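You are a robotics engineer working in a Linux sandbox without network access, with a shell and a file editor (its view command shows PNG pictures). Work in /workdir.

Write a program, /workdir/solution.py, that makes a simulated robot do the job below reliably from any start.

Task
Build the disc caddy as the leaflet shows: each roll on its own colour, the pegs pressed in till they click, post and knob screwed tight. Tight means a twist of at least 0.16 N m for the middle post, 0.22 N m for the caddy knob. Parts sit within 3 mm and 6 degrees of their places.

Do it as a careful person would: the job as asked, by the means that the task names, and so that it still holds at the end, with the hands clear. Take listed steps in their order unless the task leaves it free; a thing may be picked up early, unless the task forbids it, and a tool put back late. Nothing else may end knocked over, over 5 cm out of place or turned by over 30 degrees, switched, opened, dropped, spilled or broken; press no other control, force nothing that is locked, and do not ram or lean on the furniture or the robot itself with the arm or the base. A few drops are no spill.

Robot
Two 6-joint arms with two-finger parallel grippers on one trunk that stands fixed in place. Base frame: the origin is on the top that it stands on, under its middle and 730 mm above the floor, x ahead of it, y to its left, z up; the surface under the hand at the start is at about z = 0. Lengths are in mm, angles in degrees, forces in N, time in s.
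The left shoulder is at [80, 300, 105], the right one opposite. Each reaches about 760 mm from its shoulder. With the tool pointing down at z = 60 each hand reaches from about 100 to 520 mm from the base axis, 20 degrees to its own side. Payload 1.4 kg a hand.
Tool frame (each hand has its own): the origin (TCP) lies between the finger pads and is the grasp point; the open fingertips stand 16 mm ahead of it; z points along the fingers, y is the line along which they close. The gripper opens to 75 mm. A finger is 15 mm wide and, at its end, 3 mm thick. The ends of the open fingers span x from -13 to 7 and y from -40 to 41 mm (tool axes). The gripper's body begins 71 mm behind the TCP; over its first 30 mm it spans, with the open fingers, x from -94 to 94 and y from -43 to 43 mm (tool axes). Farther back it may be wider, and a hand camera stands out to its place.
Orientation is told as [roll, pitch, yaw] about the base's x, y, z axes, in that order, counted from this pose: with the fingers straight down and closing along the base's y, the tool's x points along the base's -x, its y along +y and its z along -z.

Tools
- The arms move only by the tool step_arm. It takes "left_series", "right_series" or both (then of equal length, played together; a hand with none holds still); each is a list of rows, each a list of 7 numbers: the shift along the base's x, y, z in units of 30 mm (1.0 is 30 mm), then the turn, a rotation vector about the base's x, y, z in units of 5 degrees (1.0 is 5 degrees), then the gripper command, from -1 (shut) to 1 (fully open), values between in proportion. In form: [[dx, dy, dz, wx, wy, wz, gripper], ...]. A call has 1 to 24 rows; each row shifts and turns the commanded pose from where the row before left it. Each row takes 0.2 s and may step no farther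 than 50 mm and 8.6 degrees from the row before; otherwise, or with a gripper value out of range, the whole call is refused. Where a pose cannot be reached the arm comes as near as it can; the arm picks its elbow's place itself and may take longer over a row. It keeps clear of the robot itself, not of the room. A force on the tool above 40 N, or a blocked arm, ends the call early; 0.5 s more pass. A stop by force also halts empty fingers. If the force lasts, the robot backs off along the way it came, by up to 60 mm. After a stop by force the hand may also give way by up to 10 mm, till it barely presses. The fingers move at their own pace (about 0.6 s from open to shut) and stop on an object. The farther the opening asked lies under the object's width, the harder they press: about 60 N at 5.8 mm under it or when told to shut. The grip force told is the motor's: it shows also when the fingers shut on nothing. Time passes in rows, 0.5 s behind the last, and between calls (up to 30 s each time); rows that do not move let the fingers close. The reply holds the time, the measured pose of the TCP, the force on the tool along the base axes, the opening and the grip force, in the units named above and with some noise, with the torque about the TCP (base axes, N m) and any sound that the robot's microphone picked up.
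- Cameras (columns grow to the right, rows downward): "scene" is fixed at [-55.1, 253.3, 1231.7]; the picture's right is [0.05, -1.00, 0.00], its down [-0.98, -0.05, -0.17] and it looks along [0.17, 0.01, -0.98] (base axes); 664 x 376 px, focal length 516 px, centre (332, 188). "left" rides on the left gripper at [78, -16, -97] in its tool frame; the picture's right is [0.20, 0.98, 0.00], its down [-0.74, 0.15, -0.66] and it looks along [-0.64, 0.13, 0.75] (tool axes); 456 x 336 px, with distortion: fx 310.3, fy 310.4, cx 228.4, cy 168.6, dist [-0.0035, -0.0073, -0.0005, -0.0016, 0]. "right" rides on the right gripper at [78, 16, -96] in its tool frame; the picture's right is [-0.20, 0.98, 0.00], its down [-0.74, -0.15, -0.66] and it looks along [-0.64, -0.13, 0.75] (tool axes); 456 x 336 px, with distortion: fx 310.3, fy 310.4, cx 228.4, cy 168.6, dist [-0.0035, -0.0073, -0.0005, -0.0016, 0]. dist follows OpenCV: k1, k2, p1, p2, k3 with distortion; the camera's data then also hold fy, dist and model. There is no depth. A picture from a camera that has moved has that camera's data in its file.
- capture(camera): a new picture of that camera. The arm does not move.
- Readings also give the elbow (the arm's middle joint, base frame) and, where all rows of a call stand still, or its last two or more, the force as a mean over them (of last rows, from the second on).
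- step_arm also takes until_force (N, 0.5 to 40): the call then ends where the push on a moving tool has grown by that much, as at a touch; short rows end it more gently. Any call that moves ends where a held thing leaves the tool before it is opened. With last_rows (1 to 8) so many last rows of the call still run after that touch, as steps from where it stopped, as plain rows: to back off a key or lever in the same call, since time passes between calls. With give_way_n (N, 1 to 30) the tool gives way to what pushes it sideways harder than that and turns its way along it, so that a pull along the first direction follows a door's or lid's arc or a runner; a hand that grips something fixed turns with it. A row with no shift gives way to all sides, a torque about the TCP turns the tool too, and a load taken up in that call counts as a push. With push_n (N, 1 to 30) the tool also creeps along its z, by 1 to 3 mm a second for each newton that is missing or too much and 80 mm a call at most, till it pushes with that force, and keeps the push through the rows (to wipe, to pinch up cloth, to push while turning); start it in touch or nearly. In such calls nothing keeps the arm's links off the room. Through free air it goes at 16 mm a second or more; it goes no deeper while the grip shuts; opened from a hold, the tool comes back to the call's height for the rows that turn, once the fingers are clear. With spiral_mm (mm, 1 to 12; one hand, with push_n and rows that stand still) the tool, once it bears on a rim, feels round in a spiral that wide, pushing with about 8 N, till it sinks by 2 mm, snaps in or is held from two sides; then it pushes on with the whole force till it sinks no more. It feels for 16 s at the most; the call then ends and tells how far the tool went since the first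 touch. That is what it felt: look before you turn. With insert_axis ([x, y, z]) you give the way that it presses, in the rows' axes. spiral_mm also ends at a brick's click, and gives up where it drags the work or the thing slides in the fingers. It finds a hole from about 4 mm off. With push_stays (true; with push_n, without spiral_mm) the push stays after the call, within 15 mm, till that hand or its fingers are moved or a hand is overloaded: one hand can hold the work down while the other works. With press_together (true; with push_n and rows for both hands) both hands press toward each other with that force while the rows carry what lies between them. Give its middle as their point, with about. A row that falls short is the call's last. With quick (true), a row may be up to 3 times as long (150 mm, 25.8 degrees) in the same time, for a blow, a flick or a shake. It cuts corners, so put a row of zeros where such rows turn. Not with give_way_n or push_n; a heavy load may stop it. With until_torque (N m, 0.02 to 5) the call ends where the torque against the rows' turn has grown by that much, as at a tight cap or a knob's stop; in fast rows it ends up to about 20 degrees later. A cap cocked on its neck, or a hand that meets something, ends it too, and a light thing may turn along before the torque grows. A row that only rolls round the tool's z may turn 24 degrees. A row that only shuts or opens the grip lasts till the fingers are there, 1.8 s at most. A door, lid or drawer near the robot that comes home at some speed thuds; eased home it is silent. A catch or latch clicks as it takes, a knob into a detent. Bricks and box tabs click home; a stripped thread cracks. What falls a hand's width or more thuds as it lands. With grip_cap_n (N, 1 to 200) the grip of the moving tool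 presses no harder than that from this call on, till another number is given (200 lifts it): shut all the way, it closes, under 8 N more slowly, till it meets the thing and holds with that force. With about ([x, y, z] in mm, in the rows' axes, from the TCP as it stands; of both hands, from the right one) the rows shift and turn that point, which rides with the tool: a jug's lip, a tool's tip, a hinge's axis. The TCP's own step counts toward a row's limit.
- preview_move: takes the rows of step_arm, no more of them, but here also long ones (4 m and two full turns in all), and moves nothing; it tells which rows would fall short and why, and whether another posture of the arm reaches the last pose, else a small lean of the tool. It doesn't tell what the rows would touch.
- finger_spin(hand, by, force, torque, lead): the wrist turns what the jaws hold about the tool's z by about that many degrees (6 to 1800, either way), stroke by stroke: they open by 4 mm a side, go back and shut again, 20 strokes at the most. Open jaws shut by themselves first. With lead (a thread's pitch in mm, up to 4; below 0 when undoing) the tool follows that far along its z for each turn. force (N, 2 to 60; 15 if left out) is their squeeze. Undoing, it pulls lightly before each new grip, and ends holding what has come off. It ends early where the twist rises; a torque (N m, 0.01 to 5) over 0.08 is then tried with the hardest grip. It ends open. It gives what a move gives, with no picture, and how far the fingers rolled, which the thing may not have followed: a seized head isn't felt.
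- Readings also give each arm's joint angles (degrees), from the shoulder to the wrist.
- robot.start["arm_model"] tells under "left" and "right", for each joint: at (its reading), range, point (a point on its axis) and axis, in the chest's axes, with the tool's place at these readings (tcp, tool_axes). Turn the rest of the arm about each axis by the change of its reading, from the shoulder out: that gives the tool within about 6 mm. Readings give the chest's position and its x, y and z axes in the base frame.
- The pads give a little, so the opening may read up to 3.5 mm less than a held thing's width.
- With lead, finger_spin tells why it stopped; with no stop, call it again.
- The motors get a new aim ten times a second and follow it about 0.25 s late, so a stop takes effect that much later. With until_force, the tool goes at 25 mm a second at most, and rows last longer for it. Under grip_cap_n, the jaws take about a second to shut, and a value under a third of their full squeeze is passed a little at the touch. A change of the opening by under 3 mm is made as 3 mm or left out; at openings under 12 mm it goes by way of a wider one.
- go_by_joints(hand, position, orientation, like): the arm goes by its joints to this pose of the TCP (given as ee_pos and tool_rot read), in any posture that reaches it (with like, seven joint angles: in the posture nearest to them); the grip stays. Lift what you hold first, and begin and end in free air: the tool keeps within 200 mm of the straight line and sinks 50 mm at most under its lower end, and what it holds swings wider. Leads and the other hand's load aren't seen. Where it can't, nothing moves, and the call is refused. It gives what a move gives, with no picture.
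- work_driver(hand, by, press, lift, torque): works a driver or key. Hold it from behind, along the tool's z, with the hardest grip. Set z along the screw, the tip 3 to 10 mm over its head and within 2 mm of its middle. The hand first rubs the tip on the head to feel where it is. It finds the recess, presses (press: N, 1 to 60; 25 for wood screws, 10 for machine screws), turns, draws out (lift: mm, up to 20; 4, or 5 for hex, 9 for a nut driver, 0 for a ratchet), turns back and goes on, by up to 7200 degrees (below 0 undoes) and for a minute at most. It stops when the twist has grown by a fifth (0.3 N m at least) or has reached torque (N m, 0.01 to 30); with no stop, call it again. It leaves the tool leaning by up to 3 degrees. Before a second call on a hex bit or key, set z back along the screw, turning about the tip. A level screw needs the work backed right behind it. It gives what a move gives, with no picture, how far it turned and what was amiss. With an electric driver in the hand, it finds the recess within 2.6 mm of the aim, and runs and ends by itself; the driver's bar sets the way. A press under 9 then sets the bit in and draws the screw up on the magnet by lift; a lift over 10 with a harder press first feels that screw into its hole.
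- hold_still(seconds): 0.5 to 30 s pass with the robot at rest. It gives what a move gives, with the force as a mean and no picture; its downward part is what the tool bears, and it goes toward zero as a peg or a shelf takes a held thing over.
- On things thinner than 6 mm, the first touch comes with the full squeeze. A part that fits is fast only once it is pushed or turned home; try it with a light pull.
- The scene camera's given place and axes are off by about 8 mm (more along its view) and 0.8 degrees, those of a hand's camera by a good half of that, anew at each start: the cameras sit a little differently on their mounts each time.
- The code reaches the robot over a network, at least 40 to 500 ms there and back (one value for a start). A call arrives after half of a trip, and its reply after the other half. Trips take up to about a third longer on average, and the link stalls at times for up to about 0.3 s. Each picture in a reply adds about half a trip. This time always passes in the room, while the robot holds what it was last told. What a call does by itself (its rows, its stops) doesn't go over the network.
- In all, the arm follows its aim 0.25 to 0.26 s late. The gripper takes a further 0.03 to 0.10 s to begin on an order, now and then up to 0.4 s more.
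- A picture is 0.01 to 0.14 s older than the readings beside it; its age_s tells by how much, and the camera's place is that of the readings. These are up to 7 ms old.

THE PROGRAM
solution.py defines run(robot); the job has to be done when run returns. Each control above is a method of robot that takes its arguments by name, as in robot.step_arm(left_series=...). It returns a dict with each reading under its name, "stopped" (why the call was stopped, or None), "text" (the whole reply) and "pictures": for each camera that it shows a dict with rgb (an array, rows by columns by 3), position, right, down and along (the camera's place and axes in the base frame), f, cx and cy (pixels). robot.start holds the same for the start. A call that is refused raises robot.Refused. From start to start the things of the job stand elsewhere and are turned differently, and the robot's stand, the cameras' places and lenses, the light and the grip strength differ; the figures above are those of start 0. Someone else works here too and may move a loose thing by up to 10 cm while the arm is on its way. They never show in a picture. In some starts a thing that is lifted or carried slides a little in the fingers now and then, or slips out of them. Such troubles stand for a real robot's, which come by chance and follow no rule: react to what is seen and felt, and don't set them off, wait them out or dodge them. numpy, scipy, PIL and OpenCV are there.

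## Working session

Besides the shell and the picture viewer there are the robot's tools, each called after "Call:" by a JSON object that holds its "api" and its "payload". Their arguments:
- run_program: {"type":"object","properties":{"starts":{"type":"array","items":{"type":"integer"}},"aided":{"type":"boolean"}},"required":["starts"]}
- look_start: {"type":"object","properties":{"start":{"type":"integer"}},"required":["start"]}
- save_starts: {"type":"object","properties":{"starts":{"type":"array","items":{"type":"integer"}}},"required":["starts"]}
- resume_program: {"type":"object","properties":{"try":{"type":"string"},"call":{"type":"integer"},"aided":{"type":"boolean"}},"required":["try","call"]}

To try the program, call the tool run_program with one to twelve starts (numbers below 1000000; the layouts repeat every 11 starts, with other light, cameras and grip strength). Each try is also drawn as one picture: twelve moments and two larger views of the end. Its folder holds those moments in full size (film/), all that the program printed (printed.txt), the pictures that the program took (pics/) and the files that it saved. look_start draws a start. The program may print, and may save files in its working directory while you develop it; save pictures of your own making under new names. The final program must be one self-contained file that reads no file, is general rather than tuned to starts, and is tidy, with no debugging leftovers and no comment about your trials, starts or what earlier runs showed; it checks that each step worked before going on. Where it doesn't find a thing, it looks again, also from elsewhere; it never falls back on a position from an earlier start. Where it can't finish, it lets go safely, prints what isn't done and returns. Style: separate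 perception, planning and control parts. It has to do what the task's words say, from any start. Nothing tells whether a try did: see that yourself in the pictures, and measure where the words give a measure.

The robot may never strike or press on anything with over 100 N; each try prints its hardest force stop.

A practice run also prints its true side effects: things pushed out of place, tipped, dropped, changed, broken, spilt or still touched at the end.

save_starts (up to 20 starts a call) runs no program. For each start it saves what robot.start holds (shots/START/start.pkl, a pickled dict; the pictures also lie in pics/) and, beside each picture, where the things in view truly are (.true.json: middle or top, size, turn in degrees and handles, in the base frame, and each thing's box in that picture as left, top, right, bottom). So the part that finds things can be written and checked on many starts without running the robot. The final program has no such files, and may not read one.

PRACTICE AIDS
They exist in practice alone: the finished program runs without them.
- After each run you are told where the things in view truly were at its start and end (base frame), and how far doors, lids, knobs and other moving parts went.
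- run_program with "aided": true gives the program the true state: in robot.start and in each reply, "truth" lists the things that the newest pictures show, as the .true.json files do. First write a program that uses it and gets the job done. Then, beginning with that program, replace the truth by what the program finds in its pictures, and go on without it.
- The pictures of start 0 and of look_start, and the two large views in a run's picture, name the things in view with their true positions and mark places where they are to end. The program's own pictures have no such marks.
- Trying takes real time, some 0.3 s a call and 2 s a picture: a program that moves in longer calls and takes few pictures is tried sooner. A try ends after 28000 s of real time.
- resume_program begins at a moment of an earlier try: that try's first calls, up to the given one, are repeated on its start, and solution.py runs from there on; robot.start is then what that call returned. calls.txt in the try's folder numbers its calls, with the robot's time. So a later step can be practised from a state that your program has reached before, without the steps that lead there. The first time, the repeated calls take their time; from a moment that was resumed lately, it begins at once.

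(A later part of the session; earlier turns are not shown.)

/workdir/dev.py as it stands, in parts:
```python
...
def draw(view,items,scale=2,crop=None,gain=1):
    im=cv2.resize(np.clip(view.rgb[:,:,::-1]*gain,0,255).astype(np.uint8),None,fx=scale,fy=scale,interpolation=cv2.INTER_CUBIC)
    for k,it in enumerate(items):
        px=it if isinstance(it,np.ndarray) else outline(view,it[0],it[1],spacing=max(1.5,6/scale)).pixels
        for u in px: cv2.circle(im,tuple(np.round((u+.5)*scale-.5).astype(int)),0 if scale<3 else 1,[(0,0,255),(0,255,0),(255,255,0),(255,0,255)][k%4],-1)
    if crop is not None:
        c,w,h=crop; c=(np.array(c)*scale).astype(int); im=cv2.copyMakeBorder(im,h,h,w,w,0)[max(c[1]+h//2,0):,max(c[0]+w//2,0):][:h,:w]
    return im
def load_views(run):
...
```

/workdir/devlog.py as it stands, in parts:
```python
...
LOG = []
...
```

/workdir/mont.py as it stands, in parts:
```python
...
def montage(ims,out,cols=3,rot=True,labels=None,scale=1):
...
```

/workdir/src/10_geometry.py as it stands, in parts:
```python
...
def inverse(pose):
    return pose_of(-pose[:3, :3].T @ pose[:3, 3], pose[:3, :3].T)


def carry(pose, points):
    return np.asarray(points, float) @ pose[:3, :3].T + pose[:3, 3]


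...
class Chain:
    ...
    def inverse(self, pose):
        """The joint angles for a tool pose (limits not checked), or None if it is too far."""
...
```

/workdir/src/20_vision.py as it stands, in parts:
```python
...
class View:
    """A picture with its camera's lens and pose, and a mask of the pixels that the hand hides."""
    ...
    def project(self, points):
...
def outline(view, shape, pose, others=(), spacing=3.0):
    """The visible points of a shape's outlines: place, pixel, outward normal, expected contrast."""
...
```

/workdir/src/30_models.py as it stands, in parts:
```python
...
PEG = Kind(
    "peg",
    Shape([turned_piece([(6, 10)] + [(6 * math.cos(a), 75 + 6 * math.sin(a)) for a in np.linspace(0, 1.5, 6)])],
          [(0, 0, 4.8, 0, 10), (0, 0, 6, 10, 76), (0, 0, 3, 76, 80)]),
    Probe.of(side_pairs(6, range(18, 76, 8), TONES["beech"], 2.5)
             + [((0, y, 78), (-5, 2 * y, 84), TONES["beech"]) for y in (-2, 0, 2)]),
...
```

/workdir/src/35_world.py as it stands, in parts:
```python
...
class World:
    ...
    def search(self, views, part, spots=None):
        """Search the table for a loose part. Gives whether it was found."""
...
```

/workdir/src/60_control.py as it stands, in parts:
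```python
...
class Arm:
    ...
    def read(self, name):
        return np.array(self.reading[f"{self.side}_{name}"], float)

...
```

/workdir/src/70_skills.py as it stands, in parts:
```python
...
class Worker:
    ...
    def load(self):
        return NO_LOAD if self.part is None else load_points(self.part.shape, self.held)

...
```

```bash
cd /workdir; for s in 0 1 3 4 5 6; do echo "== $s"; grep -E "pressed|TROUBLE|  !" runs/030_start$s/notes.txt | grep -vE "step_arm \[\]|torque|CHECK" | cut -c1-210 | grep -E "pressed|TROUBLE" | cut -c1-110; done
```

```text
== 0
[319 p65 t640] pressed [ 1.81  0.53 -5.54] snap
[347 p70 t698] pressed [-0.06  1.56 -2.47] snap
[374 p76 t743] pressed [ 1.21  1.07 -1.83] snap
[400 p81 t788] pressed [ 2.02  1.73 -2.32] snap
[425 p86 t835] pressed [ 1.04  0.1  -3.09] snap
[452 p91 t880] pressed [ 1.82  1.57 -3.32] snap
[476 p96 t922] pressed [ 2.03 -0.29 -3.56] snap
[500 p101 t980] pressed [ 1.81  0.78 -2.13] None
[523 p106 t1027] pressed [ 1.85 -0.26 -2.3 ] snap
[553 p113 t1087] pressed [0.78 1.62 0.92] None
== 1
[313 p66 t570] pressed [ 0.81 -0.48 -1.48] snap
[337 p71 t609] pressed [ 1.63 -0.63 -1.32] snap
[358 p76 t646] pressed [ 1.31 -0.51 -1.08] snap
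[380 p81 t685] pressed [ 1.64 -0.34 -2.22] snap
[401 p86 t737] pressed [0.49 0.23 0.43] None
[423 p91 t784] pressed [ 1.01  0.01 -2.81] snap
[451 p97 t828] pressed [ 0.72 -1.1  -2.72] snap
[478 p104 t884] pressed [-1.75  0.31  3.07] None
[479 p104 t889] TROUBLE the peg did not click
[492 p107 t924] pressed [ -1.22  -4.13 -25.29] None
[493 p107 t930] TROUBLE the peg did not click
[500 p108 t939] TROUBLE the peg is not seen in the fingers
[505 p109 t945] TROUBLE the peg is not seen in the fingers
[511 p110 t953] TROUBLE the peg is not seen in the fingers
[517 p111 t960] TROUBLE the peg is not seen in the fingers
== 3
[317 p67 t552] pressed [ 0.8  -0.83 -4.97] None
[344 p73 t601] pressed [ 0.63  0.42 -8.7 ] snap
[368 p79 t640] pressed [-1.03  0.9   1.78] snap
[392 p84 t679] pressed [-0.28  0.68 -2.38] snap
[415 p89 t731] pressed [ 2.82 -0.02  7.24] None
[415 p89 t731] TROUBLE the peg did not click
[427 p91 t748] pressed [-0.56  0.35 -1.39] snap
[450 p96 t789] pressed [-0.7   2.08 -4.77] snap
[473 p102 t829] pressed [-0.75  0.19 -1.88] snap
[496 p107 t880] pressed [ 1.29 -0.68 -0.13] None
[525 p112 t940] pressed [ 2.33 -2.31 10.2 ] None
[525 p112 t940] TROUBLE the peg did not click
[536 p114 t955] pressed [-0.96 -1.49  0.45] snap
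[558 p119 t1003] pressed [-0.18 -0.73  1.79] None
[648 p138 t1108] TROUBLE the fingers did not get the knob
[668 p143 t1122] TROUBLE the fingers did not get the knob
[688 p148 t1137] TROUBLE the fingers did not get the knob
[708 p153 t1152] TROUBLE the fingers did not get the knob
[728 p158 t1167] TROUBLE the fingers did not get the knob
[748 p163 t1182] TROUBLE the fingers did not get the knob
== 4
[314 p65 t550] pressed [ 0.86  0.35 -2.52] snap
[336 p70 t603] pressed [ 1.13  1.55 -3.54] None
[364 p75 t649] pressed [-0.28 -0.21 -1.51] snap
[385 p80 t684] pressed [ 0.27  0.56 -3.18] snap
[406 p85 t720] pressed [ 0.71  0.88 -2.35] snap
[414 p87 t735] TROUBLE the peg is not where it was
[445 p96 t796] pressed [1.64 0.21 3.77] None
[446 p96 t801] TROUBLE the peg did not click
[453 p97 t810] TROUBLE the peg is not seen in the fingers
[467 p99 t835] pressed [ -7.77  -5.69 -60.94] None
[468 p99 t839] TROUBLE the peg did not click
[477 p100 t853] TROUBLE the peg is not seen in the fingers
[483 p101 t860] TROUBLE the peg is not seen in the fingers
== 5
[308 p66 t560] pressed [-0.08  1.02  1.02] snap
[334 p72 t617] pressed [0.57 0.88 1.05] None
[335 p72 t622] TROUBLE the peg did not click
[342 p73 t633] TROUBLE the peg is not seen in the fingers
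[348 p74 t640] TROUBLE the peg is not seen in the fingers
[353 p75 t646] TROUBLE the peg is not seen in the fingers
[358 p76 t653] TROUBLE the peg is not seen in the fingers
[371 p78 t686] pressed [  1.26  -3.34 -24.83] None
[372 p78 t692] TROUBLE the peg did not click
== 6
[302 p66 t566] pressed [ 0.27  0.33 -0.12] snap
[323 p71 t603] pressed [ 0.09  1.33 -1.56] snap
[347 p76 t642] pressed [ 0.65  0.78 -3.1 ] snap
[371 p81 t679] pressed [-1.42  0.78 -1.57] snap
[397 p86 t718] pressed [-0.44  0.44 -2.12] snap
[417 p91 t750] pressed [-0.33  0.52 -2.6 ] snap
[430 p95 t768] TROUBLE the peg is not where it was
[444 p99 t787] TROUBLE the rack is not where it was
[471 p107 t829] pressed [ 1.24  0.13 -3.24] snap
[500 p112 t872] pressed [-0.29  0.13 -1.81] snap
[509 p114 t888] TROUBLE stopped on the way down: stopped in row 3 (left hand): the arm was blocked; the comman
[537 p121 t926] pressed [ 0.94 -1.19 -0.98] snap
[561 p126 t964] pressed [ 2.45  0.13 -1.45] snap
```

```bash
cd /workdir; awk -F'[][ ]' '$2>=455 && $2<=500' runs/030_start1/notes.txt | cut -c1-330; echo; awk -F'[][ ]' '$2>=310 && $2<=342' runs/030_start5/notes.txt | grep -v settle| cut -c1-330; echo;  for s in 0 1 3 4 5 6; do grep -E "  ! step" runs/030_start$s/notes.txt | grep -iE "spiral|felt|sank|touch" | cut -c1-260 | sed 's/^[^!]*!//' | sed -E 's/[0-9]+(\.[0-9]+)?/N/g' ; done | sort | uniq -c
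```

```text
[456 p98 t838] rack [ 0.15  0.58  1.04  0.43  0.33 -0.23] 0.9 195
[459 p99 t842] locate peg [-0.01 -2.12 -0.18] 0.88 50 0.63
[461 p100 t845] locate peg [ 0.94 -0.09 -0.63] 0.88 66 0.64
[461 p100 t845] grasp miss 1.0575297682053522 [-0.06 -0.08 -0.15]
[461 p100 t845]   settle [ 0.61 -0.85  0.14] 0.18
[462 p100 t846]   settle [0.62 0.41 0.87] 0.32
[463 p100 t847] opening 10.7 49.6 held [-1.59 -0.83 71.12]
[464 p100 t848] bring peg 32 twist 0
[468 p101 t857] held peg [ 0.71  0.21 -1.82 -0.01  0.25  0.  ] 0.89 34 [ 1.24  0.01 -3.56  0.05 -0.38  0.  ] 0.95 35
[468 p101 t857] base [ 0.12 -0.2  -0.17 -0.28  0.07 -0.06] 0.87 813
[470 p102 t859] held peg [ 0.61 -0.2  -0.43  0.12  0.2  -0.  ] 0.81 26 [ 5.25 -0.46  2.13  0.21  5.75  0.  ] 0.91 30
[470 p102 t859] base [ 0.33  0.21 -0.39 -0.17  0.1   0.16] 0.86 760
[470 p102 t859]   settle [ 5.03 -2.9   0.15] 6.0
[471 p102 t861]   settle [-0.06  0.4   0.16] 0.34
[471 p102 t861] aligned 5.8 [-0.16 -0.37 12.84]
[472 p103 t861] held peg [-0.04  0.05 -0.06  0.04 -0.07 -0.  ] 0.59 22 [-6.83  0.16  4.82 -0.   -9.02  0.  ] 0.78 29
[472 p103 t861] base [ 0.54 -0.84 -0.39 -0.33 -0.08 -0.1 ] 0.87 721
[472 p103 t861]   settle [-6.2   3.14  4.48] 8.88
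[473 p103 t862]   settle [ 0.37 -0.3   1.5 ] 0.24
[474 p103 t863]   settle [0.17 0.1  0.4 ] 0.32
[474 p103 t863] aligned 6.9 [-0.2   0.01 12.6 ]
[475 p104 t863] held peg [-0.52  0.19 -1.54 -0.07 -0.12  0.  ] 0.89 32 [-2.66  0.29 -0.87 -0.15 -3.46 -0.  ] 0.86 31
[475 p104 t863] base [-1.67  1.01 -0.22 -0.03  0.25 -0.12] 0.87 803
[475 p104 t863]   settle [-2.08  1.07 -1.35] 0.49
[476 p104 t865]   settle [-0.69  0.86 -0.64] 0.31
[477 p104 t866]   settle [ 0.11 -0.55 -0.53] 0.12
[477 p104 t866] aligned 2.3 [ 0.18  0.53 13.53]
[478 p104 t884]   ! step_arm ['the left tool went since the first touch: [0.8, -0.5, -0.1]']
[478 p104 t884] pressed [-1.75  0.31  3.07] None
[479 p104 t889] TROUBLE the peg did not click
[483 p104 t895] bring peg 36 twist 0
[486 p105 t899] held peg [ 0.27 -0.37  2.7   0.14 -0.07  0.  ] 0.36 14 [-1.51 -0.1   7.94  0.02 -0.61 -0.  ] 0.53 21
[486 p105 t899] base [ 0.69 -0.03 -0.45 -0.31  0.16  0.13] 0.84 740
[488 p106 t901] held peg [ 0.95 -0.08  2.42  0.03  0.08  0.  ] 0.39 14 [ 4.48  0.01  1.81 -0.03  4.87 -0.  ] 0.58 22
[488 p106 t901] base [-0.37  0.36 -0.67 -0.2   0.22 -0.05] 0.85 800
[488 p106 t901]   settle [ 4.24 -2.22 -1.56] 4.67
[489 p106 t903]   settle [-0.32 -0.03  0.43] 0.37
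[489 p106 t903] aligned 4.8 [ 0.29 -0.14 12.57]
[490 p107 t903] held peg [ 0.41 -0.21  0.97  0.06  0.13 -0.  ] 0.5 20 [ 1.83 -0.    3.45 -0.02  2.9   0.  ] 0.65 26
[490 p107 t903] base [ 1.67 -0.91 -0.52 -0.29 -0.07  0.02] 0.85 766
[490 p107 t903]   settle [ 2.77 -1.74  4.13] 3.51
[491 p107 t904]   settle [0.42 0.04 0.17] 0.22
[491 p107 t904] aligned 3.3 [-0.38  0.18 12.83]
[492 p107 t924]   ! step_arm ['the left tool went since the first touch: [0.8, -2.1, -0.4]']
[492 p107 t924] pressed [ -1.22  -4.13 -25.29] None
[493 p107 t930] TROUBLE the peg did not click
[497 p107 t936] bring peg 37 twist 0
[500 p108 t939] held peg [-0.09  0.06 -0.1  -0.02 -0.05 -0.  ] 0.3 14 [16.26 -0.41  2.63  0.18 10.52  0.  ] 0.34 22
[500 p108 t939] TROUBLE the peg is not seen in the fingers

[313 p67 t572] rack [-0.59 -3.18 -1.23 -0.14  0.9  -0.22] 0.9 258
[316 p68 t575] locate peg [-0.24  0.47 -0.49] 0.93 57 0.46
[318 p69 t578] locate peg [-0.64 -0.35 -0.35] 0.95 78 0.45
[318 p69 t578] grasp miss 1.3449071809133997 [ 0.36 -0.01 -0.02]
[322 p69 t582] opening 10.7 57.3 held [-0.9   0.44 71.61]
[323 p69 t583] bring peg 32 twist 0
[327 p70 t592] held peg [ 0.99  0.48 -0.71 -0.1   0.07 -0.  ] 0.88 37 [ 1.14  0.29 -3.06 -0.09 -1.22  0.  ] 0.93 39
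[327 p70 t592] base [ 0.75  1.62 -1.89  0.45  0.65  0.34] 0.87 433
[329 p71 t595] held peg [ 0.43 -0.15 -0.13  0.12  0.14 -0.  ] 0.79 33 [-3.01  0.37  6.98 -0.2  -4.12 -0.  ] 0.93 39
[329 p71 t595] base [-0.7  -0.85 -1.93  0.56  0.55 -0.23] 0.82 564
[331 p71 t597] aligned 4.1 [ 0.44 -0.05 12.69]
[332 p72 t597] held peg [-0.2   0.13  0.28 -0.13  0.02 -0.  ] 0.9 38 [ 4.75 -0.35  8.69  0.15  5.49  0.  ] 0.82 41
[332 p72 t597] base [-1.71 -0.9  -1.61  0.45  0.86 -0.16] 0.86 582
[333 p72 t598] aligned 2.3 [ 0.17 -0.28 12.99]
[334 p72 t617]   ! step_arm ['the left tool went since the first touch: [0.0, 0.8, -0.1]']
[334 p72 t617] pressed [0.57 0.88 1.05] None
[335 p72 t622] TROUBLE the peg did not click
[339 p72 t628] bring peg 35 twist 30
[342 p73 t633] held peg [-0.23  0.02 -1.67 -0.01  0.07  0.  ] 0.34 14 [ 1.54 -0.09  5.33  0.04  0.25  0.  ] 0.43 20
[342 p73 t633] TROUBLE the peg is not seen in the fingers

      1  step_arm ["left hand out of reach, approached as far as the arm can: row N (row N: the arm would meet the robot's body; short by N mm and N degrees)", 'the left tool went since the first touch: [-N, N, -N]', 'heard: snap', 'stopped
     19  step_arm ['the left tool went since the first touch: [-N, -N, -N]', 'heard: snap', 'stopped in row N (left hand): it sank and bears again, or is held from two sides; the commanded pose is now the measured one']
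      4  step_arm ['the left tool went since the first touch: [-N, -N, -N]']
     13  step_arm ['the left tool went since the first touch: [-N, N, -N]', 'heard: snap', 'stopped in row N (left hand): it sank and bears again, or is held from two sides; the commanded pose is now the measured one']
      3  step_arm ['the left tool went since the first touch: [-N, N, -N]']
      3  step_arm ['the left tool went since the first touch: [N, -N, -N]']
      3  step_arm ['the left tool went since the first touch: [N, N, -N]', 'heard: snap', 'stopped in row N (left hand): it sank and bears again, or is held from two sides; the commanded pose is now the measured one']
      2  step_arm ['the left tool went since the first touch: [N, N, -N]']
      3  step_arm ['the left tool went since the first touch: [N, N, N]']
```

```bash
cd /workdir; cat show.py; cat dev.py | head -60; cat > t41.py <<'EOF'
import pickle,sys,numpy as np
run=sys.argv[1]; a,b=int(sys.argv[2]),int(sys.argv[3])
st,L=pickle.load(open(f'runs/{run}/log.pkl','rb'))
for e in L:
    if 'n' in e and a<=e['n']<=b and e['kind']!='capture':
        r=e['r']; s='left' if 'left_series' in e['args'] else 'right'; rows=np.array(e['args'].get(s+'_series',[[0]*7]))
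        print(e['n'],r['time'],len(rows),(rows[:,:3].sum(0)*30).round(1),{k:v for k,v in e['args'].items() if 'series' not in k},r[s+'_ee_pos'],r[s+'_tool_rot'],r[s+'_ft_force'],r[s+'_opening'],r[s+'_finger_force'],r.get('heard'),(r['stopped'] or '')[:50])
EOF
python t41.py 030_start5 331 338; python t41.py 030_start5 306 309;  python t41.py 030_start1 477 481; python t41.py 030_start4 443 448
```

```text
exec(open('/workdir/dev.py').read())
run=sys.argv[1]; pics=[int(x) for x in sys.argv[2].split(',')]; scale=float(sys.argv[3]) if len(sys.argv)>3 else 1; cols=int(sys.argv[4]) if len(sys.argv)>4 else 3
start,LOG,V=load_views(run)
SH={x.name:x.shape for x in [POST,PEG,LID,COLLAR,KNOB,*ROLLS.values()]}; SH['base']=BASE_SHAPE; SH['rack']=RACK_SHAPE
ims=[]
for p in pics:
    v=V[p]; F={}
    for e in LOG:
        if e['kind']=='fit' and e['pic']==p and (e['name'] not in F or e['count']>F[e['name']]['count'] or e['name']=='base'): F[e['name']]=e
    items=[]
    for e in F.values(): v.pose=e['cam']; items.append(e['px'].astype(float))
    ims.append(draw(v,items if len(sys.argv)<6 else [],scale,gain=1.4))
montage(ims,'tmp/a.png',cols=cols,labels=pics)
import glob, pickle, sys, json
for f in sorted(glob.glob('/workdir/src/*.py')): exec(compile(open(f).read(),f,'exec'))
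from mont import montage, bgr
np.set_printoptions(precision=2,suppress=True,linewidth=170)
def draw(view,items,scale=2,crop=None,gain=1):
    im=cv2.resize(np.clip(view.rgb[:,:,::-1]*gain,0,255).astype(np.uint8),None,fx=scale,fy=scale,interpolation=cv2.INTER_CUBIC)
    for k,it in enumerate(items):
        px=it if isinstance(it,np.ndarray) else outline(view,it[0],it[1],spacing=max(1.5,6/scale)).pixels
        for u in px: cv2.circle(im,tuple(np.round((u+.5)*scale-.5).astype(int)),0 if scale<3 else 1,[(0,0,255),(0,255,0),(255,255,0),(255,0,255)][k%4],-1)
    if crop is not None:
        c,w,h=crop; c=(np.array(c)*scale).astype(int); im=cv2.copyMakeBorder(im,h,h,w,w,0)[max(c[1]+h//2,0):,max(c[0]+w//2,0):][:h,:w]
    return im
def load_views(run):
    start,LOG=pickle.load(open(f'/workdir/runs/{run}/log.pkl','rb')); V={}; last=None
    files=sorted(f for f in glob.glob(f'/workdir/runs/{run}/pics/*.png') if not f.split('/')[-1].startswith('000'))
    files.sort(key=lambda f:int(f.split('/')[-1].split('_')[0])); files=files[len(files)-sum(e['kind']=='capture' for e in LOG):]
    for e in LOG:
        if e['kind']=='capture': last=e
        if e['kind']=='view':
            side=e['side']; m=dict(last['meta'][side]); m['rgb']=cv2.imread(files[last['pic']-1])[:,:,::-1]
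            v=View(m,e['mount']); v.hide(c.reshape(8,3) for c in hand_sections(e['opening'],HAND_BOXES[:1])); v.angles=e['angles']; v.pose=e['pose']; v.e=e; v.n=last['n']; v.index=e['pic']; V[e['pic']]=v
    return start,LOG,V
def note(*a): print(*a)
def load_ck(run,name,n=None):
    class U(pickle.Unpickler):
        def persistent_load(s,n): return globals()[n]
    job,extra=U(open(f'/workdir/runs/{run}/ck_{name}.pkl','rb')).load()
    kinds={k.name:k for k in [POST,PEG,LID,COLLAR,KNOB,*ROLLS.values()]}
    for p in job.world.parts: p.kind=kinds[p.kind.name]; p.shape=p.kind.shape
    job.world.base.shape=BASE_SHAPE; job.world.rack.shape=RACK_SHAPE
    return job if not extra else (job,extra)
331 597.1 1 [ 1.3 -0.4  0.1] {} [344.0, 334.6, 114.7] [2.4, 6.0, 5.1] [-3.6, 0.1, -0.8] 10.7 57.6 None 
333 598.5 1 [-2.8 -1.1  0.9] {} [342.9, 333.6, 115.2] [2.1, 6.3, 5.2] [-1.8, -0.5, -0.9] 10.7 57.4 None 
334 616.8 6 [0. 0. 0.] {'push_n': 30, 'spiral_mm': 3, 'insert_axis': [0, 0, -1]} [341.6, 335.4, 103.2] [1.6, 6.0, 5.8] [-2.0, -1.9, 9.9] 10.7 57.1 None 
335 622.2 24 [  0.   0. -60.] {'until_force': 36} [390.6, 340.4, 31.5] [1.7, -3.8, 5.3] [7.8, 0.2, 4.0] 10.3 57.4 None 
336 624.1 6 [ 49.    5.  -11.7] {} [393.4, 340.5, 19.9] [1.7, -2.9, 5.0] [-6.2, -0.6, 2.6] 10.3 56.7 None 
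337 625.0 1 [0. 0. 0.] {} [393.4, 340.1, 20.0] [1.7, -2.9, 4.9] [-2.7, -0.3, 3.5] 10.3 57.0 None 
338 627.4 9 [1.000e-01 1.000e-01 2.394e+02] {} [399.6, 342.0, 247.4] [2.3, -22.4, 4.7] [0.0, 0.1, -1.1] 10.3 57.2 None 
306 552.6 1 [-2.4 -0.7 -2.7] {} [376.0, 300.5, 108.7] [2.4, 1.1, 3.6] [-1.0, 0.4, 0.5] 10.7 57.5 None 
307 553.5 1 [-0.8 -0.1 -1.9] {} [375.3, 300.6, 108.2] [2.4, 1.2, 3.6] [0.8, 0.0, -0.7] 10.7 56.9 None 
308 559.5 6 [0. 0. 0.] {'push_n': 30, 'spiral_mm': 3, 'insert_axis': [0, 0, -1]} [372.3, 300.9, 94.7] [2.3, -0.1, 3.8] [-1.5, -0.3, -0.3] 10.7 57.3 snap stopped in row 6 (left hand): it sank and bears ag
309 560.5 1 [0. 0. 0.] {} [372.9, 301.1, 94.6] [2.2, -0.3, 3.9] [0.5, 0.6, 0.6] 20.8 0.1 None 
477 865.6 1 [-0.5  1.2 -0.9] {} [259.2, 184.8, 113.0] [-0.3, 5.1, -27.8] [0.7, -0.9, 1.4] 10.7 50.3 None 
478 883.7 6 [0. 0. 0.] {'push_n': 30, 'spiral_mm': 3, 'insert_axis': [0, 0, -1]} [258.9, 183.3, 102.6] [-0.6, 6.1, -28.8] [1.1, 1.5, 10.2] 10.7 49.8 None 
479 889.1 24 [  0.   0. -60.] {'until_force': 36} [297.8, 162.3, 32.4] [0.0, -3.3, -28.2] [4.5, -2.8, 4.0] 10.8 50.1 None 
480 890.8 5 [ 38.9 -21.  -10.2] {} [300.3, 160.7, 23.6] [0.3, -3.0, -27.7] [-2.4, 1.9, 3.9] 10.7 49.7 None 
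481 891.6 1 [0. 0. 0.] {} [300.3, 160.5, 23.6] [0.3, -3.0, -27.7] [-1.5, 1.3, 4.1] 10.7 50.0 None 
443 777.3 1 [-0.5  0.2 -0.9] {} [228.8, 228.1, 112.3] [-2.2, -12.4, -22.3] [-1.6, 2.0, -3.0] 10.5 56.1 None 
445 795.8 6 [0. 0. 0.] {'push_n': 30, 'spiral_mm': 3, 'insert_axis': [0, 0, -1]} [230.1, 230.6, 102.3] [-2.7, -12.7, -23.1] [-4.5, 0.4, 10.9] 10.7 56.0 None 
446 801.2 24 [  0.   0. -60.] {'until_force': 36} [197.5, 243.2, 53.4] [-2.9, -3.6, -21.8] [-3.6, 0.6, 29.8] 10.8 56.0 None 
447 802.0 4 [-32.6  12.6  11.1] {} [197.5, 243.2, 53.3] [-2.9, -3.6, -21.8] [-3.5, -0.2, 29.7] 10.8 56.0 None 
448 802.8 1 [0. 0. 0.] {} [197.5, 243.1, 53.3] [-2.9, -3.6, -21.8] [-3.7, 0.1, 29.3] 10.8 55.4 None 
```

```bash
cd /workdir; python show.py 030_start5 70,71,72,73,74,77 1.3 3
```

```text
(no output)
```

View /workdir/tmp/a.png

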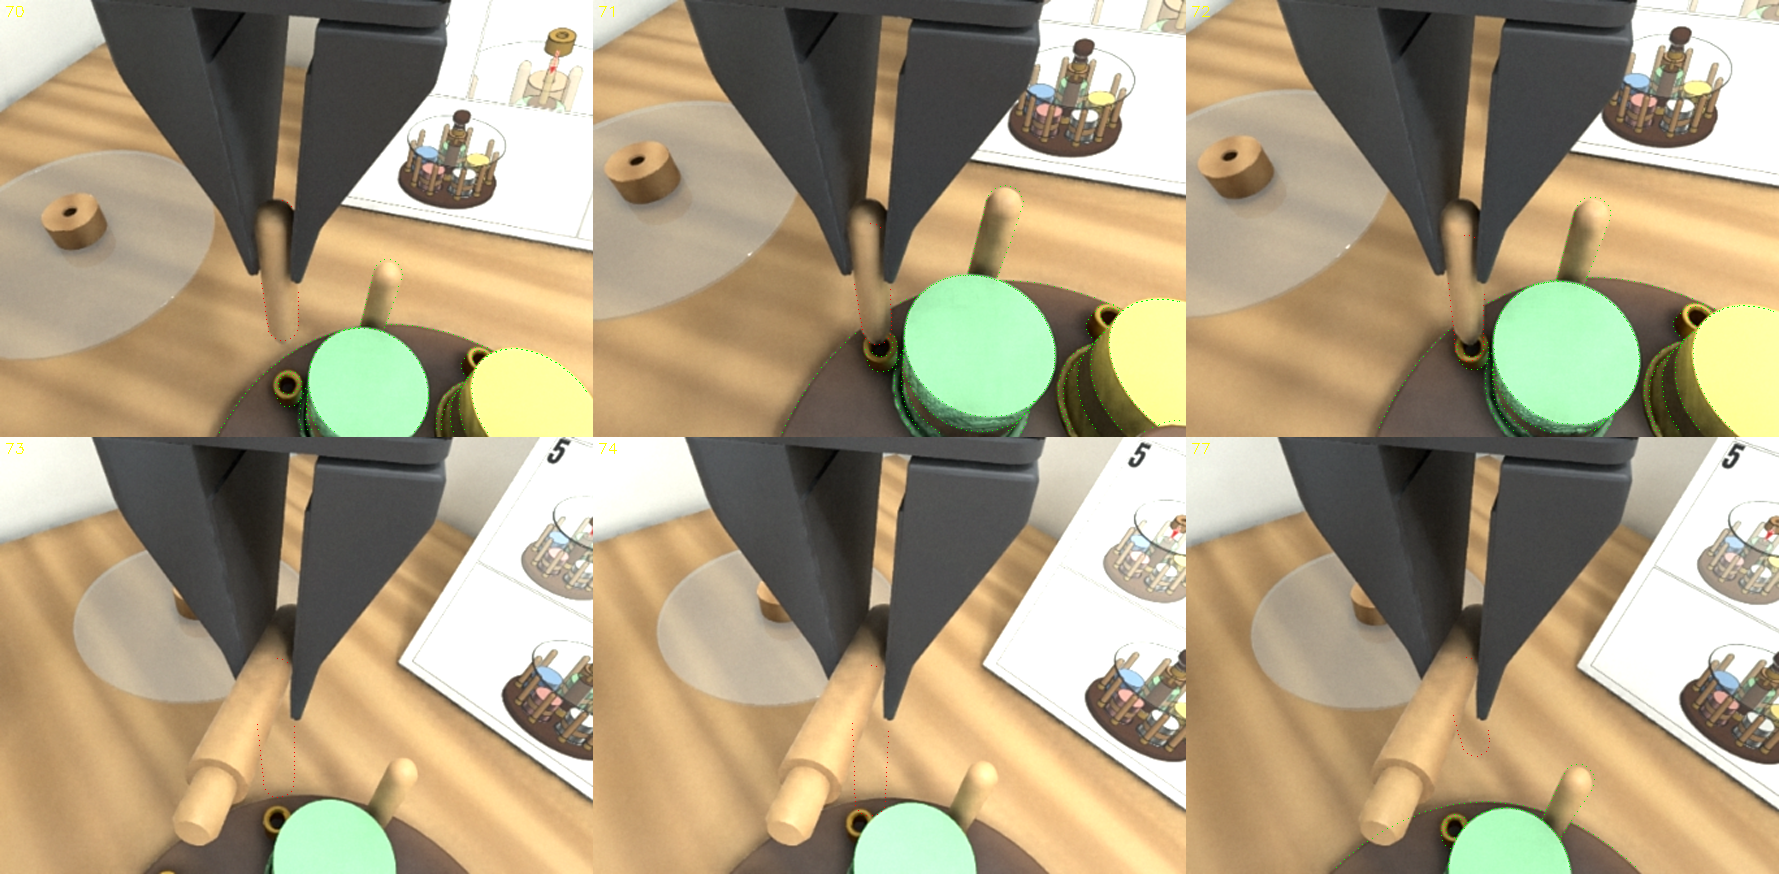

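```bash
cd /workdir; cat mont.py | head -20; cat > t42.py <<'EOF'
exec(open('/workdir/dev.py').read())
import re
# all pictures of a held peg, with the grip as it was measured at the pick
out=[]
for s in (0,1,3,4,5,6):
    run=f'030_start{s}'; start,LOG,V=load_views(run); first=None
    lines=open(f'runs/{run}/notes.txt').read().split('\n'); bad=False
    for l in lines:
        if '] opening' in l: first=None; bad=False
        if 'pressed' in l and 'snap' not in l: bad=True
        if 'held peg' in l and not bad:
            p=int(re.search(r' p(\d+)',l).group(1)); v=V[p]; tool=v.pose@inverse(v.e['mount'])
            F=[e for e in LOG if e['kind']=='fit' and e['pic']==p and e['name']=='peg']
            if first is None: first=inverse(tool)@F[0]['prior']; k=0
            v.__dict__.pop('tone_image',None)
            out.append(dict(s=s,p=p,k=k,view=v.__dict__,tool=tool,held=first)); k+=1
pickle.dump(out,open('tmp/pegs.pkl','wb')); print(len(out))
ims=[];lab=[]
for o in [o for o in out if o['k']==1][::2][:24]:
    v=View.__new__(View); v.__dict__=o['view']; P=o['tool']@o['held']
    px=outline(v,PEG.shape,P,spacing=2).pixels; c=v.project(carry(P,[0,0,52]))
    ims.append(draw(v,[px],3,(c,220,460),1.5)); lab.append(f"{o['s']}:{o['p']}")
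montage(ims,'tmp/a.png',cols=8,labels=lab)
EOF
python t42.py
```

```text
import cv2, numpy as np, pickle, sys
def montage(ims,out,cols=3,rot=True,labels=None,scale=1):
    L=[]
    for i,im in enumerate(ims):
        im=np.ascontiguousarray(im)
        if rot: im=cv2.rotate(im,cv2.ROTATE_180)
        if scale!=1: im=cv2.resize(im,None,fx=scale,fy=scale,interpolation=cv2.INTER_CUBIC if scale>1 else cv2.INTER_AREA)
        if labels is not None: cv2.putText(im,str(labels[i]),(4,16),0,.5,(0,255,255),1)
        L.append(im)
    h=max(i.shape[0] for i in L); w=max(i.shape[1] for i in L)
    L=[cv2.copyMakeBorder(i,0,h-i.shape[0],0,w-i.shape[1],0) for i in L]
    while len(L)%cols: L.append(np.zeros_like(L[0]))
    cv2.imwrite(out,np.vstack([np.hstack(L[i:i+cols]) for i in range(0,len(L),cols)]))
def bgr(pic): return pic['rgb'][:,:,::-1]
96
```

View /workdir/tmp/a.png

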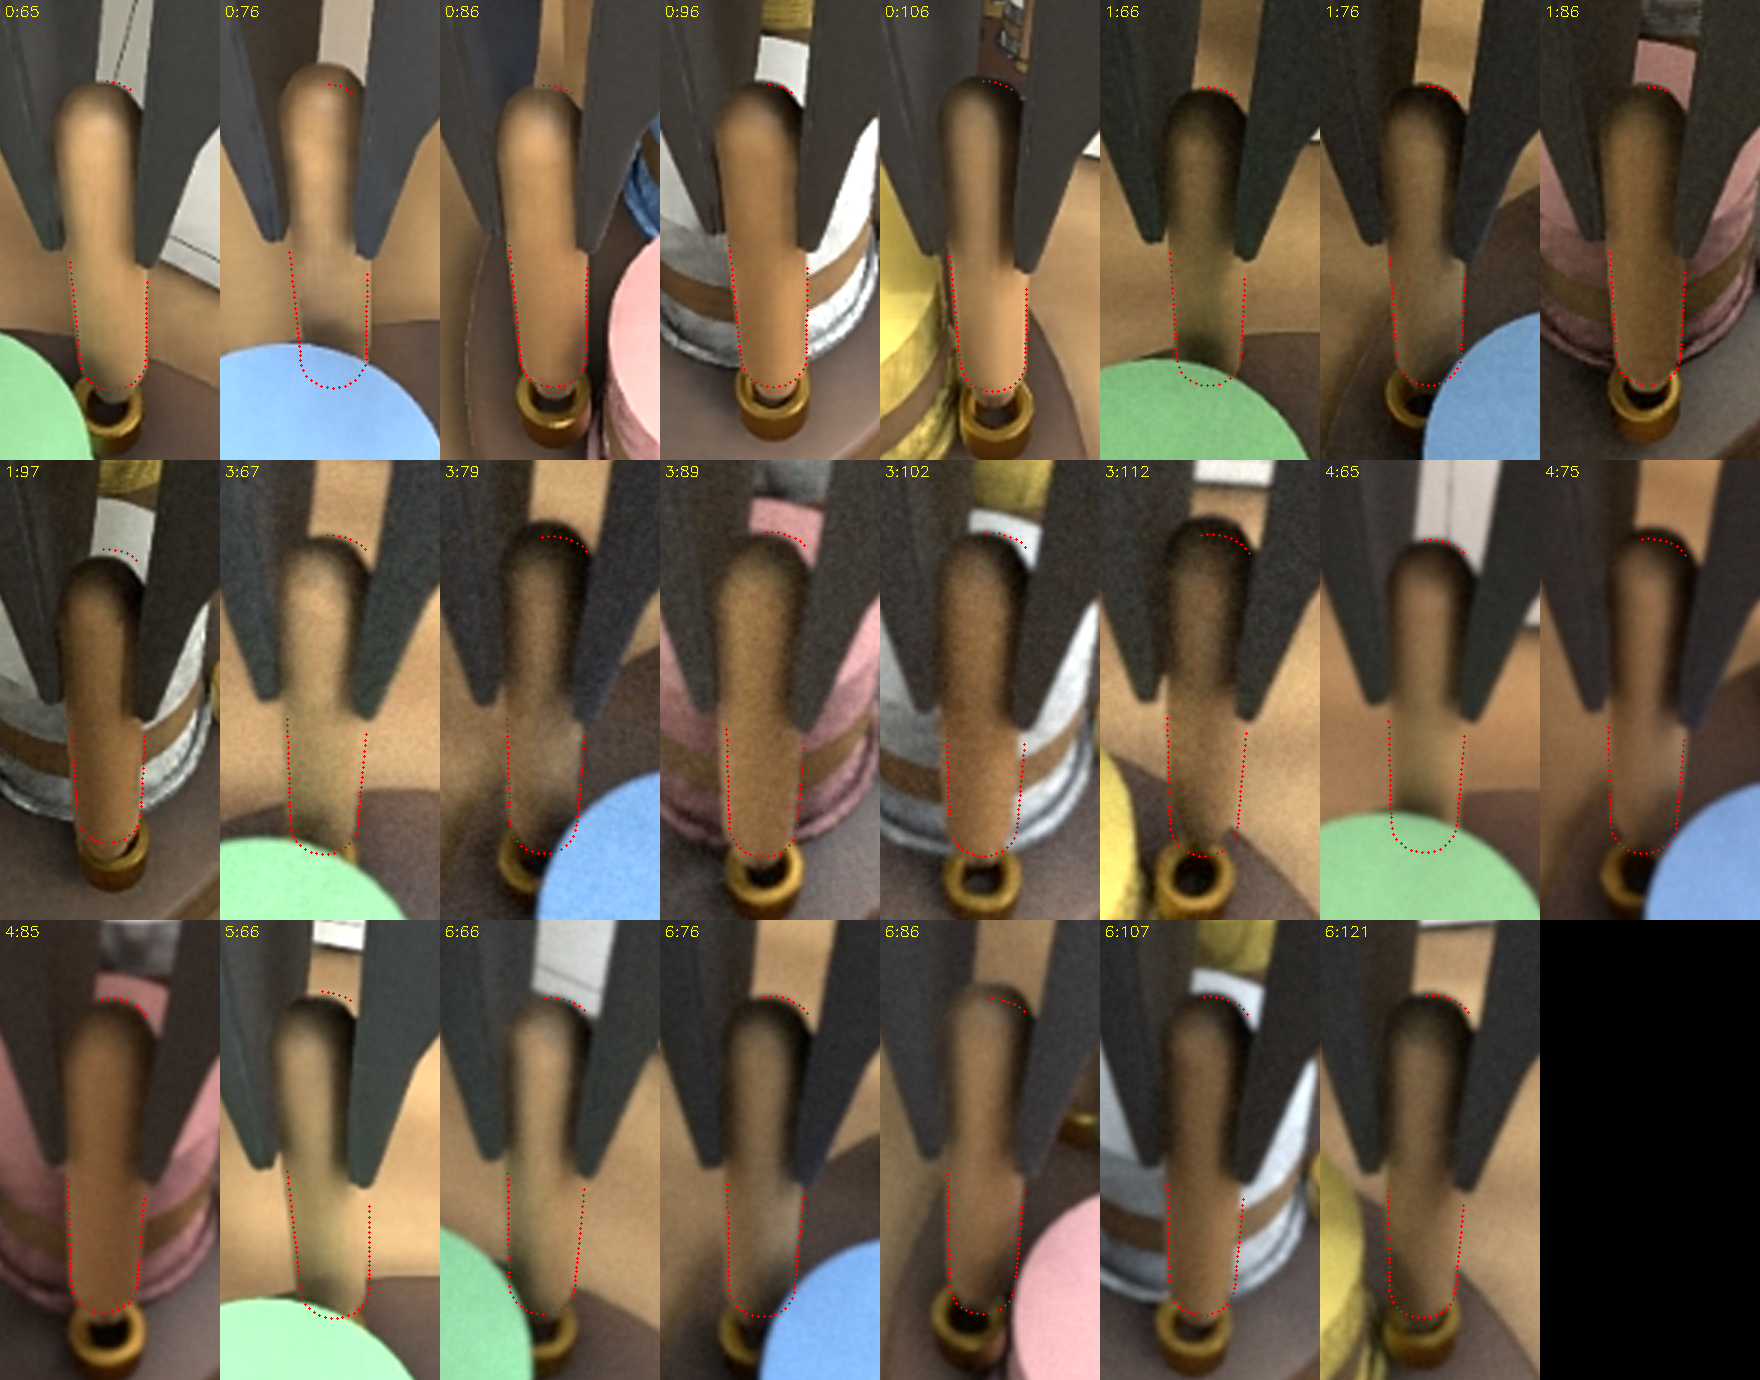

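```bash
cd /workdir; awk -F'[][ ]' '$2>=625 && $2<=668' runs/030_start3/notes.txt | cut -c1-200; grep -E "search (knob|post|collar|lid)" runs/030_start*/notes.txt | cut -c6-140; python show.py 030_start3 135,136,137,138 1.3 4
```

```text
[627 p133 t1089] base [-1.32 -1.03 -0.26  0.03 -0.35 -0.18] 0.73 703
[627 p133 t1089] seated collar [-0.37  0.33 -0.32  0.3  -0.22 -0.  ] 0.91 40
[627 p133 t1089] CHECKPOINT 18 call 627
[627 p133 t1089] ===== knob
[627 p133 t1089] grip merits knob [31.49 31.49 31.49 33.36 36.67]
[629 p133 t1095]   ! step_arm ['left hand out of reach, approached as far as the arm can: row 13 (row 13: the arm would meet the other arm; short by 15.0 mm and 1.0 degrees)']
[631 p134 t1096] locate knob [-4.13  1.59  0.29] 0.92 44 0.52
[632 p134 t1097]   ! step_arm ['left hand out of reach, approached as far as the arm can: row 1 (row 1: the arm would meet the other arm; short by 4.0 mm and 4.0 degrees)']
[633 p134 t1098]   ! step_arm ['left hand out of reach, approached as far as the arm can: row 1 (row 1: the arm would meet the other arm; short by 5.0 mm and 3.0 degrees)']
[634 p135 t1098] locate knob [0.12 0.1  0.23] 0.96 46 0.48
[635 p135 t1099]   ! step_arm ['left hand out of reach, approached as far as the arm can: row 1 (row 1: the arm would meet the other arm; short by 4.0 mm and 4.0 degrees)']
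[636 p136 t1099] locate knob [0.25 0.01 0.11] 0.92 44 0.49
[636 p136 t1099] grasp miss 174.57963123605927 [ 17.92 -14.82   2.55]
[636 p136 t1099]   settle [  14.95    2.67 -173.92] 23.39
[637 p136 t1100]   ! step_arm ['left hand out of reach, approached as far as the arm can: row 1 (row 1: the arm would meet the other arm; short by 12.0 mm and 2.0 degrees)']
[637 p136 t1100]   settle [  15.05    2.67 -173.92] 23.39
[638 p136 t1101]   ! step_arm ['left hand out of reach, approached as far as the arm can: row 1 (row 1: the arm would meet the other arm; short by 11.0 mm and 2.0 degrees)']
[638 p136 t1101]   settle [  15.05    2.67 -173.92] 23.39
[639 p136 t1101]   ! step_arm ['left hand out of reach, approached as far as the arm can: row 1 (row 1: the arm would meet the other arm; short by 10.0 mm and 2.0 degrees)']
[639 p136 t1101]   settle [  15.05    2.67 -173.92] 23.39
[640 p137 t1101] locate knob [-0.27 -0.05  0.28] 0.92 44 0.51
[640 p137 t1101] grasp miss 174.3973986886213 [ 17.92 -14.82   2.55]
[640 p137 t1101]   settle [  14.78    2.62 -173.75] 23.39
[641 p137 t1102]   ! step_arm ['left hand out of reach, approached as far as the arm can: row 1 (row 1: the arm would meet the other arm; short by 12.0 mm and 2.0 degrees)']
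[641 p137 t1102]   settle [  14.78    2.62 -173.75] 23.39
[642 p137 t1103]   ! step_arm ['left hand out of reach, approached as far as the arm can: row 1 (row 1: the arm would meet the other arm; short by 12.0 mm and 2.0 degrees)']
[642 p137 t1103]   settle [  14.78    2.62 -173.75] 23.39
[643 p137 t1104]   ! step_arm ['left hand out of reach, approached as far as the arm can: row 1 (row 1: the arm would meet the other arm; short by 12.0 mm and 2.0 degrees)']
[643 p137 t1104]   settle [  14.78    2.62 -173.65] 23.39
[644 p138 t1104] locate knob [0.16 0.04 0.24] 0.9 43 0.53
[644 p138 t1104] grasp miss 174.34237878002222 [ 17.92 -14.82   2.55]
[644 p138 t1104]   settle [  14.94    2.65 -173.68] 23.39
[645 p138 t1105]   ! step_arm ['left hand out of reach, approached as far as the arm can: row 1 (row 1: the arm would meet the other arm; short by 11.0 mm and 2.0 degrees)']
[645 p138 t1105]   settle [  15.04    2.65 -173.68] 23.39
[646 p138 t1106]   ! step_arm ['left hand out of reach, approached as far as the arm can: row 1 (row 1: the arm would meet the other arm; short by 10.0 mm and 2.0 degrees)']
[646 p138 t1106]   settle [  15.04    2.65 -173.68] 23.39
[647 p138 t1106]   ! step_arm ['left hand out of reach, approached as far as the arm can: row 1 (row 1: the arm would meet the other arm; short by 12.0 mm and 2.0 degrees)']
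[647 p138 t1106]   settle [  15.04    2.65 -173.68] 23.39
[648 p138 t1108] opening 0.0 40.9 held [-13.6   44.3  203.87]
[648 p138 t1108] TROUBLE the fingers did not get the knob
[648 p138 t1108] grip merits knob [34.16 34.16 34.16 36.02 36.67]
[649 p138 t1110]   ! step_arm ['left hand out of reach, approached as far as the arm can: row 1 (row 1: the arm would meet the other arm; short by 13.0 mm and 1.0 degrees)']
[651 p139 t1111] locate knob [-0.08 -0.46  0.26] 0.9 44 0.53
[652 p139 t1112]   ! step_arm ['left hand out of reach, approached as far as the arm can: row 1 (row 1: the arm would meet the other arm; short by 3.0 mm and 4.0 degrees)']
[653 p139 t1113]   ! step_arm ['left hand out of reach, approached as far as the arm can: row 1 (row 1: the arm would meet the other arm; short by 4.0 mm and 3.0 degrees)']
[654 p140 t1113] locate knob [-0.01  0.02  0.29] 0.88 43 0.49
[655 p140 t1114]   ! step_arm ['left hand out of reach, approached as far as the arm can: row 1 (row 1: the arm would meet the other arm; short by 4.0 mm and 4.0 degrees)']
[656 p141 t1114] locate knob [ 0.14 -0.05  0.2 ] 0.94 46 0.5
[656 p141 t1114] grasp miss 174.12141926191296 [ 17.86 -14.88   2.15]
[656 p141 t1114]   settle [  15.38    2.85 -173.42] 23.35
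[657 p141 t1115]   ! step_arm ['left hand out of reach, approached as far as the arm can: row 1 (row 1: the arm would meet the other arm; short by 11.0 mm and 2.0 degrees)']
[657 p141 t1115]   settle [  15.38    2.85 -173.42] 23.35
[658 p141 t1115]   ! step_arm ['left hand out of reach, approached as far as the arm can: row 1 (row 1: the arm would meet the other arm; short by 11.0 mm and 2.0 degrees)']
[658 p141 t1115]   settle [  15.48    2.85 -173.42] 23.34
[659 p141 t1116]   ! step_arm ['left hand out of reach, approached as far as the arm can: row 1 (row 1: the arm would meet the other arm; short by 11.0 mm and 2.0 degrees)']
[659 p141 t1116]   settle [  15.48    2.85 -173.42] 23.34
[660 p142 t1116] locate knob [-0.08  0.02  0.24] 0.9 44 0.53
[660 p142 t1116] grasp miss 174.07910204086295 [ 17.86 -14.88   2.15]
[660 p142 t1116]   settle [  15.39    2.87 -173.37] 23.34
[661 p142 t1117]   ! step_arm ['left hand out of reach, approached as far as the arm can: row 1 (row 1: the arm would meet the other arm; short by 12.0 mm and 2.0 degrees)']
[661 p142 t1117]   settle [  15.39    2.87 -173.37] 23.34
[662 p142 t1118]   ! step_arm ['left hand out of reach, approached as far as the arm can: row 1 (row 1: the arm would meet the other arm; short by 10.0 mm and 2.0 degrees)']
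[662 p142 t1118]   settle [  15.39    2.87 -173.37] 23.34
[663 p142 t1119]   ! step_arm ['left hand out of reach, approached as far as the arm can: row 1 (row 1: the arm would meet the other arm; short by 12.0 mm and 2.0 degrees)']
[663 p142 t1119]   settle [  15.39    2.87 -173.37] 23.34
[664 p143 t1119] locate knob [-0.02  0.04  0.29] 0.94 46 0.51
[664 p143 t1119] grasp miss 174.02902368107092 [ 17.86 -14.88   2.15]
[664 p143 t1119]   settle [  15.37    2.92 -173.32] 23.34
[665 p143 t1120]   ! step_arm ['left hand out of reach, approached as far as the arm can: row 1 (row 1: the arm would meet the other arm; short by 11.0 mm and 2.0 degrees)']
[665 p143 t1120]   settle [  15.37    2.92 -173.32] 23.34
[666 p143 t1120]   ! step_arm ['left hand out of reach, approached as far as the arm can: row 1 (row 1: the arm would meet the other arm; short by 11.0 mm and 2.0 degrees)']
[666 p143 t1120]   settle [  15.38    2.92 -173.33] 23.36
[667 p143 t1121]   ! step_arm ['left hand out of reach, approached as far as the arm can: row 1 (row 1: the arm would meet the other arm; short by 12.0 mm and 2.0 degrees)']
[667 p143 t1121]   settle [  15.47    3.02 -173.33] 23.36
[668 p143 t1122] opening 0.0 41.2 held [-14.12  44.48 203.48]
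[668 p143 t1122] TROUBLE the fingers did not get the knob
[668 p143 t1122] grip merits knob [33.77 33.77 33.77 35.63 36.67]
030_start0/notes.txt:[49 p18 t77] search post [(350.0, 85.0, 0.67), (220.0, 72.0, 0.24)]
030_start0/notes.txt:[49 p18 t77] search lid [(325.0, 718.0, 0.71), (305.0, 690.0, 0.29)]
030_start0/notes.txt:[49 p18 t77] search collar [(365.0, 178.0, 0.58), (350.0, 105.0, 0.17)]
030_start0/notes.txt:[49 p18 t77] search knob [(220.0, 68.0, 0.59), (308.0, -292.0, 0.44)]
030_start1/notes.txt:[56 p18 t86] search post [(380.0, -90.0, 0.53), (410.0, -112.0, 0.31)]
030_start1/notes.txt:[56 p18 t86] search lid [(440.0, 545.0, 0.7), (418.0, 520.0, 0.31)]
030_start1/notes.txt:[56 p18 t86] search collar [(382.0, -15.0, 0.38), (385.0, -108.0, 0.2)]
030_start1/notes.txt:[56 p18 t86] search knob [(255.0, -75.0, 0.51), (468.0, -160.0, 0.32)]
030_start3/notes.txt:[54 p18 t72] search post [(355.0, -72.0, 0.43), (210.0, -92.0, 0.27)]
030_start3/notes.txt:[54 p18 t72] search lid [(392.0, 532.0, 0.65), (520.0, 218.0, 0.27)]
030_start3/notes.txt:[54 p18 t72] search collar [(380.0, 25.0, 0.51), (338.0, -78.0, 0.16)]
030_start3/notes.txt:[54 p18 t72] search knob [(212.0, -98.0, 0.59), (230.0, -182.0, 0.3)]
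030_start4/notes.txt:[54 p18 t72] search post [(338.0, -82.0, 0.53), (315.0, -62.0, 0.28)]
030_start4/notes.txt:[54 p18 t72] search lid [(412.0, 522.0, 0.64), (495.0, 218.0, 0.26)]
030_start4/notes.txt:[54 p18 t72] search collar [(385.0, 8.0, 0.51), (322.0, -72.0, 0.19)]
030_start4/notes.txt:[54 p18 t72] search knob [(120.0, 30.0, 0.67), (235.0, -200.0, 0.34)]
030_start5/notes.txt:[53 p18 t84] search post [(448.0, -92.0, 0.65), (428.0, -62.0, 0.27)]
030_start5/notes.txt:[53 p18 t84] search lid [(422.0, 528.0, 0.69), (545.0, 272.0, 0.28)]
030_start5/notes.txt:[53 p18 t84] search collar [(442.0, 78.0, 0.52), (438.0, -78.0, 0.22)]
030_start5/notes.txt:[53 p18 t84] search knob [(182.0, -62.0, 0.61), (245.0, -180.0, 0.34)]
030_start6/notes.txt:[54 p18 t80] search post [(352.0, -42.0, 0.56), (365.0, -70.0, 0.22)]
030_start6/notes.txt:[54 p18 t80] search lid [(392.0, 575.0, 0.63), (470.0, 332.0, 0.27)]
030_start6/notes.txt:[54 p18 t80] search collar [(355.0, 42.0, 0.54), (342.0, -58.0, 0.19)]
030_start6/notes.txt:[54 p18 t80] search knob [(132.0, -48.0, 0.59), (195.0, 212.0, 0.34)]
```

```bash
cd /workdir; ls runs/030_start3/film; cat > t43.py <<'EOF'
import pickle,sys,numpy as np
for s in (0,1,3,4,5,6):
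    st,L=pickle.load(open(f'runs/030_start{s}/log.pkl','rb'))
    r=[e for e in L if e['kind']=='step_arm'][-1]['r']; print(s,r['right_ee_pos'],r['right_tool_rot'],r['right_joint angles'],r['right_elbow'])
    for e in L:
        if e['kind']=='step_arm' and 'would meet' in e['r']['text'] and not 630<e['n']<750: r=e['r']; print('   ',e['n'],r['left_ee_pos'],r['left_tool_rot'],r['left_joint angles'],[l for l in r['text'].split('\n') if 'would' in l][0][55:])
EOF
python t43.py; python -c "
import cv2,glob
f=sorted(glob.glob('runs/030_start3/film/*')); print(f[-4:]); im=cv2.imread(f[-3]); print(im.shape)"
```

```text
00_0s.png
01_40s.png
02_93s.png
03_134s.png
04_197s.png
05_280s.png
06_363s.png
07_508s.png
08_731s.png
09_902s.png
10_1056s.png
11_1186s.png
0 [232.3, -219.2, 265.6] [0.0, -30.8, 25.3] [25.2, -26.1, 0.0, 92.6, 82.6, 90.0, -0.1] [-27.0, -341.1, 341.8]
1 [230.9, -220.4, 265.2] [-0.2, -31.1, 25.1] [25.1, -26.7, 0.0, 93.2, 82.4, 90.2, 0.0] [-29.2, -342.1, 340.9]
3 [232.2, -219.9, 264.2] [-0.1, -30.9, 24.9] [25.1, -26.4, 0.0, 93.2, 82.3, 90.2, 0.2] [-28.2, -340.9, 342.0]
    629 [201.4, -105.1, 212.4] [-16.2, -2.6, 15.4] [64.9, 26.1, 0.0, 53.6, 83.9, 89.8, 80.0] n: row 13 (row 13: the arm would meet the other arm; short by 15.0 mm and 1.0 degrees)
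4 [231.5, -219.5, 265.1] [-0.3, -31.1, 25.5] [25.3, -26.5, 0.0, 93.1, 82.4, 90.2, -0.2] [-27.9, -342.0, 341.1]
    447 [197.5, 243.2, 53.3] [-2.9, -3.6, -21.8] [19.7, -19.3, 0.0, 136.5, 59.3, 87.0, -2.1] n: row 1 (row 1: the arm would meet the robot's body; short by 9.0 mm and 2.0 degrees)
5 [231.3, -220.5, 264.5] [-0.1, -30.4, 25.1] [24.9, -26.1, 0.0, 92.9, 82.8, 90.0, -0.2] [-27.1, -339.8, 342.0]
6 [230.7, -219.6, 264.9] [-0.4, -30.9, 25.8] [25.5, -26.5, 0.0, 93.1, 82.5, 90.3, -0.2] [-27.9, -341.9, 340.9]
    417 [155.7, 297.5, 91.5] [1.9, -17.2, 39.5] [6.8, -45.3, 0.0, 138.7, 75.8, 103.7, 45.3] n: row 6 (row 6: the arm would meet the robot's body; short by 0.0 mm and 0.0 degrees)
['runs/030_start3/film/08_731s.png', 'runs/030_start3/film/09_902s.png', 'runs/030_start3/film/10_1056s.png', 'runs/030_start3/film/11_1186s.png']
(400, 640, 3)
```

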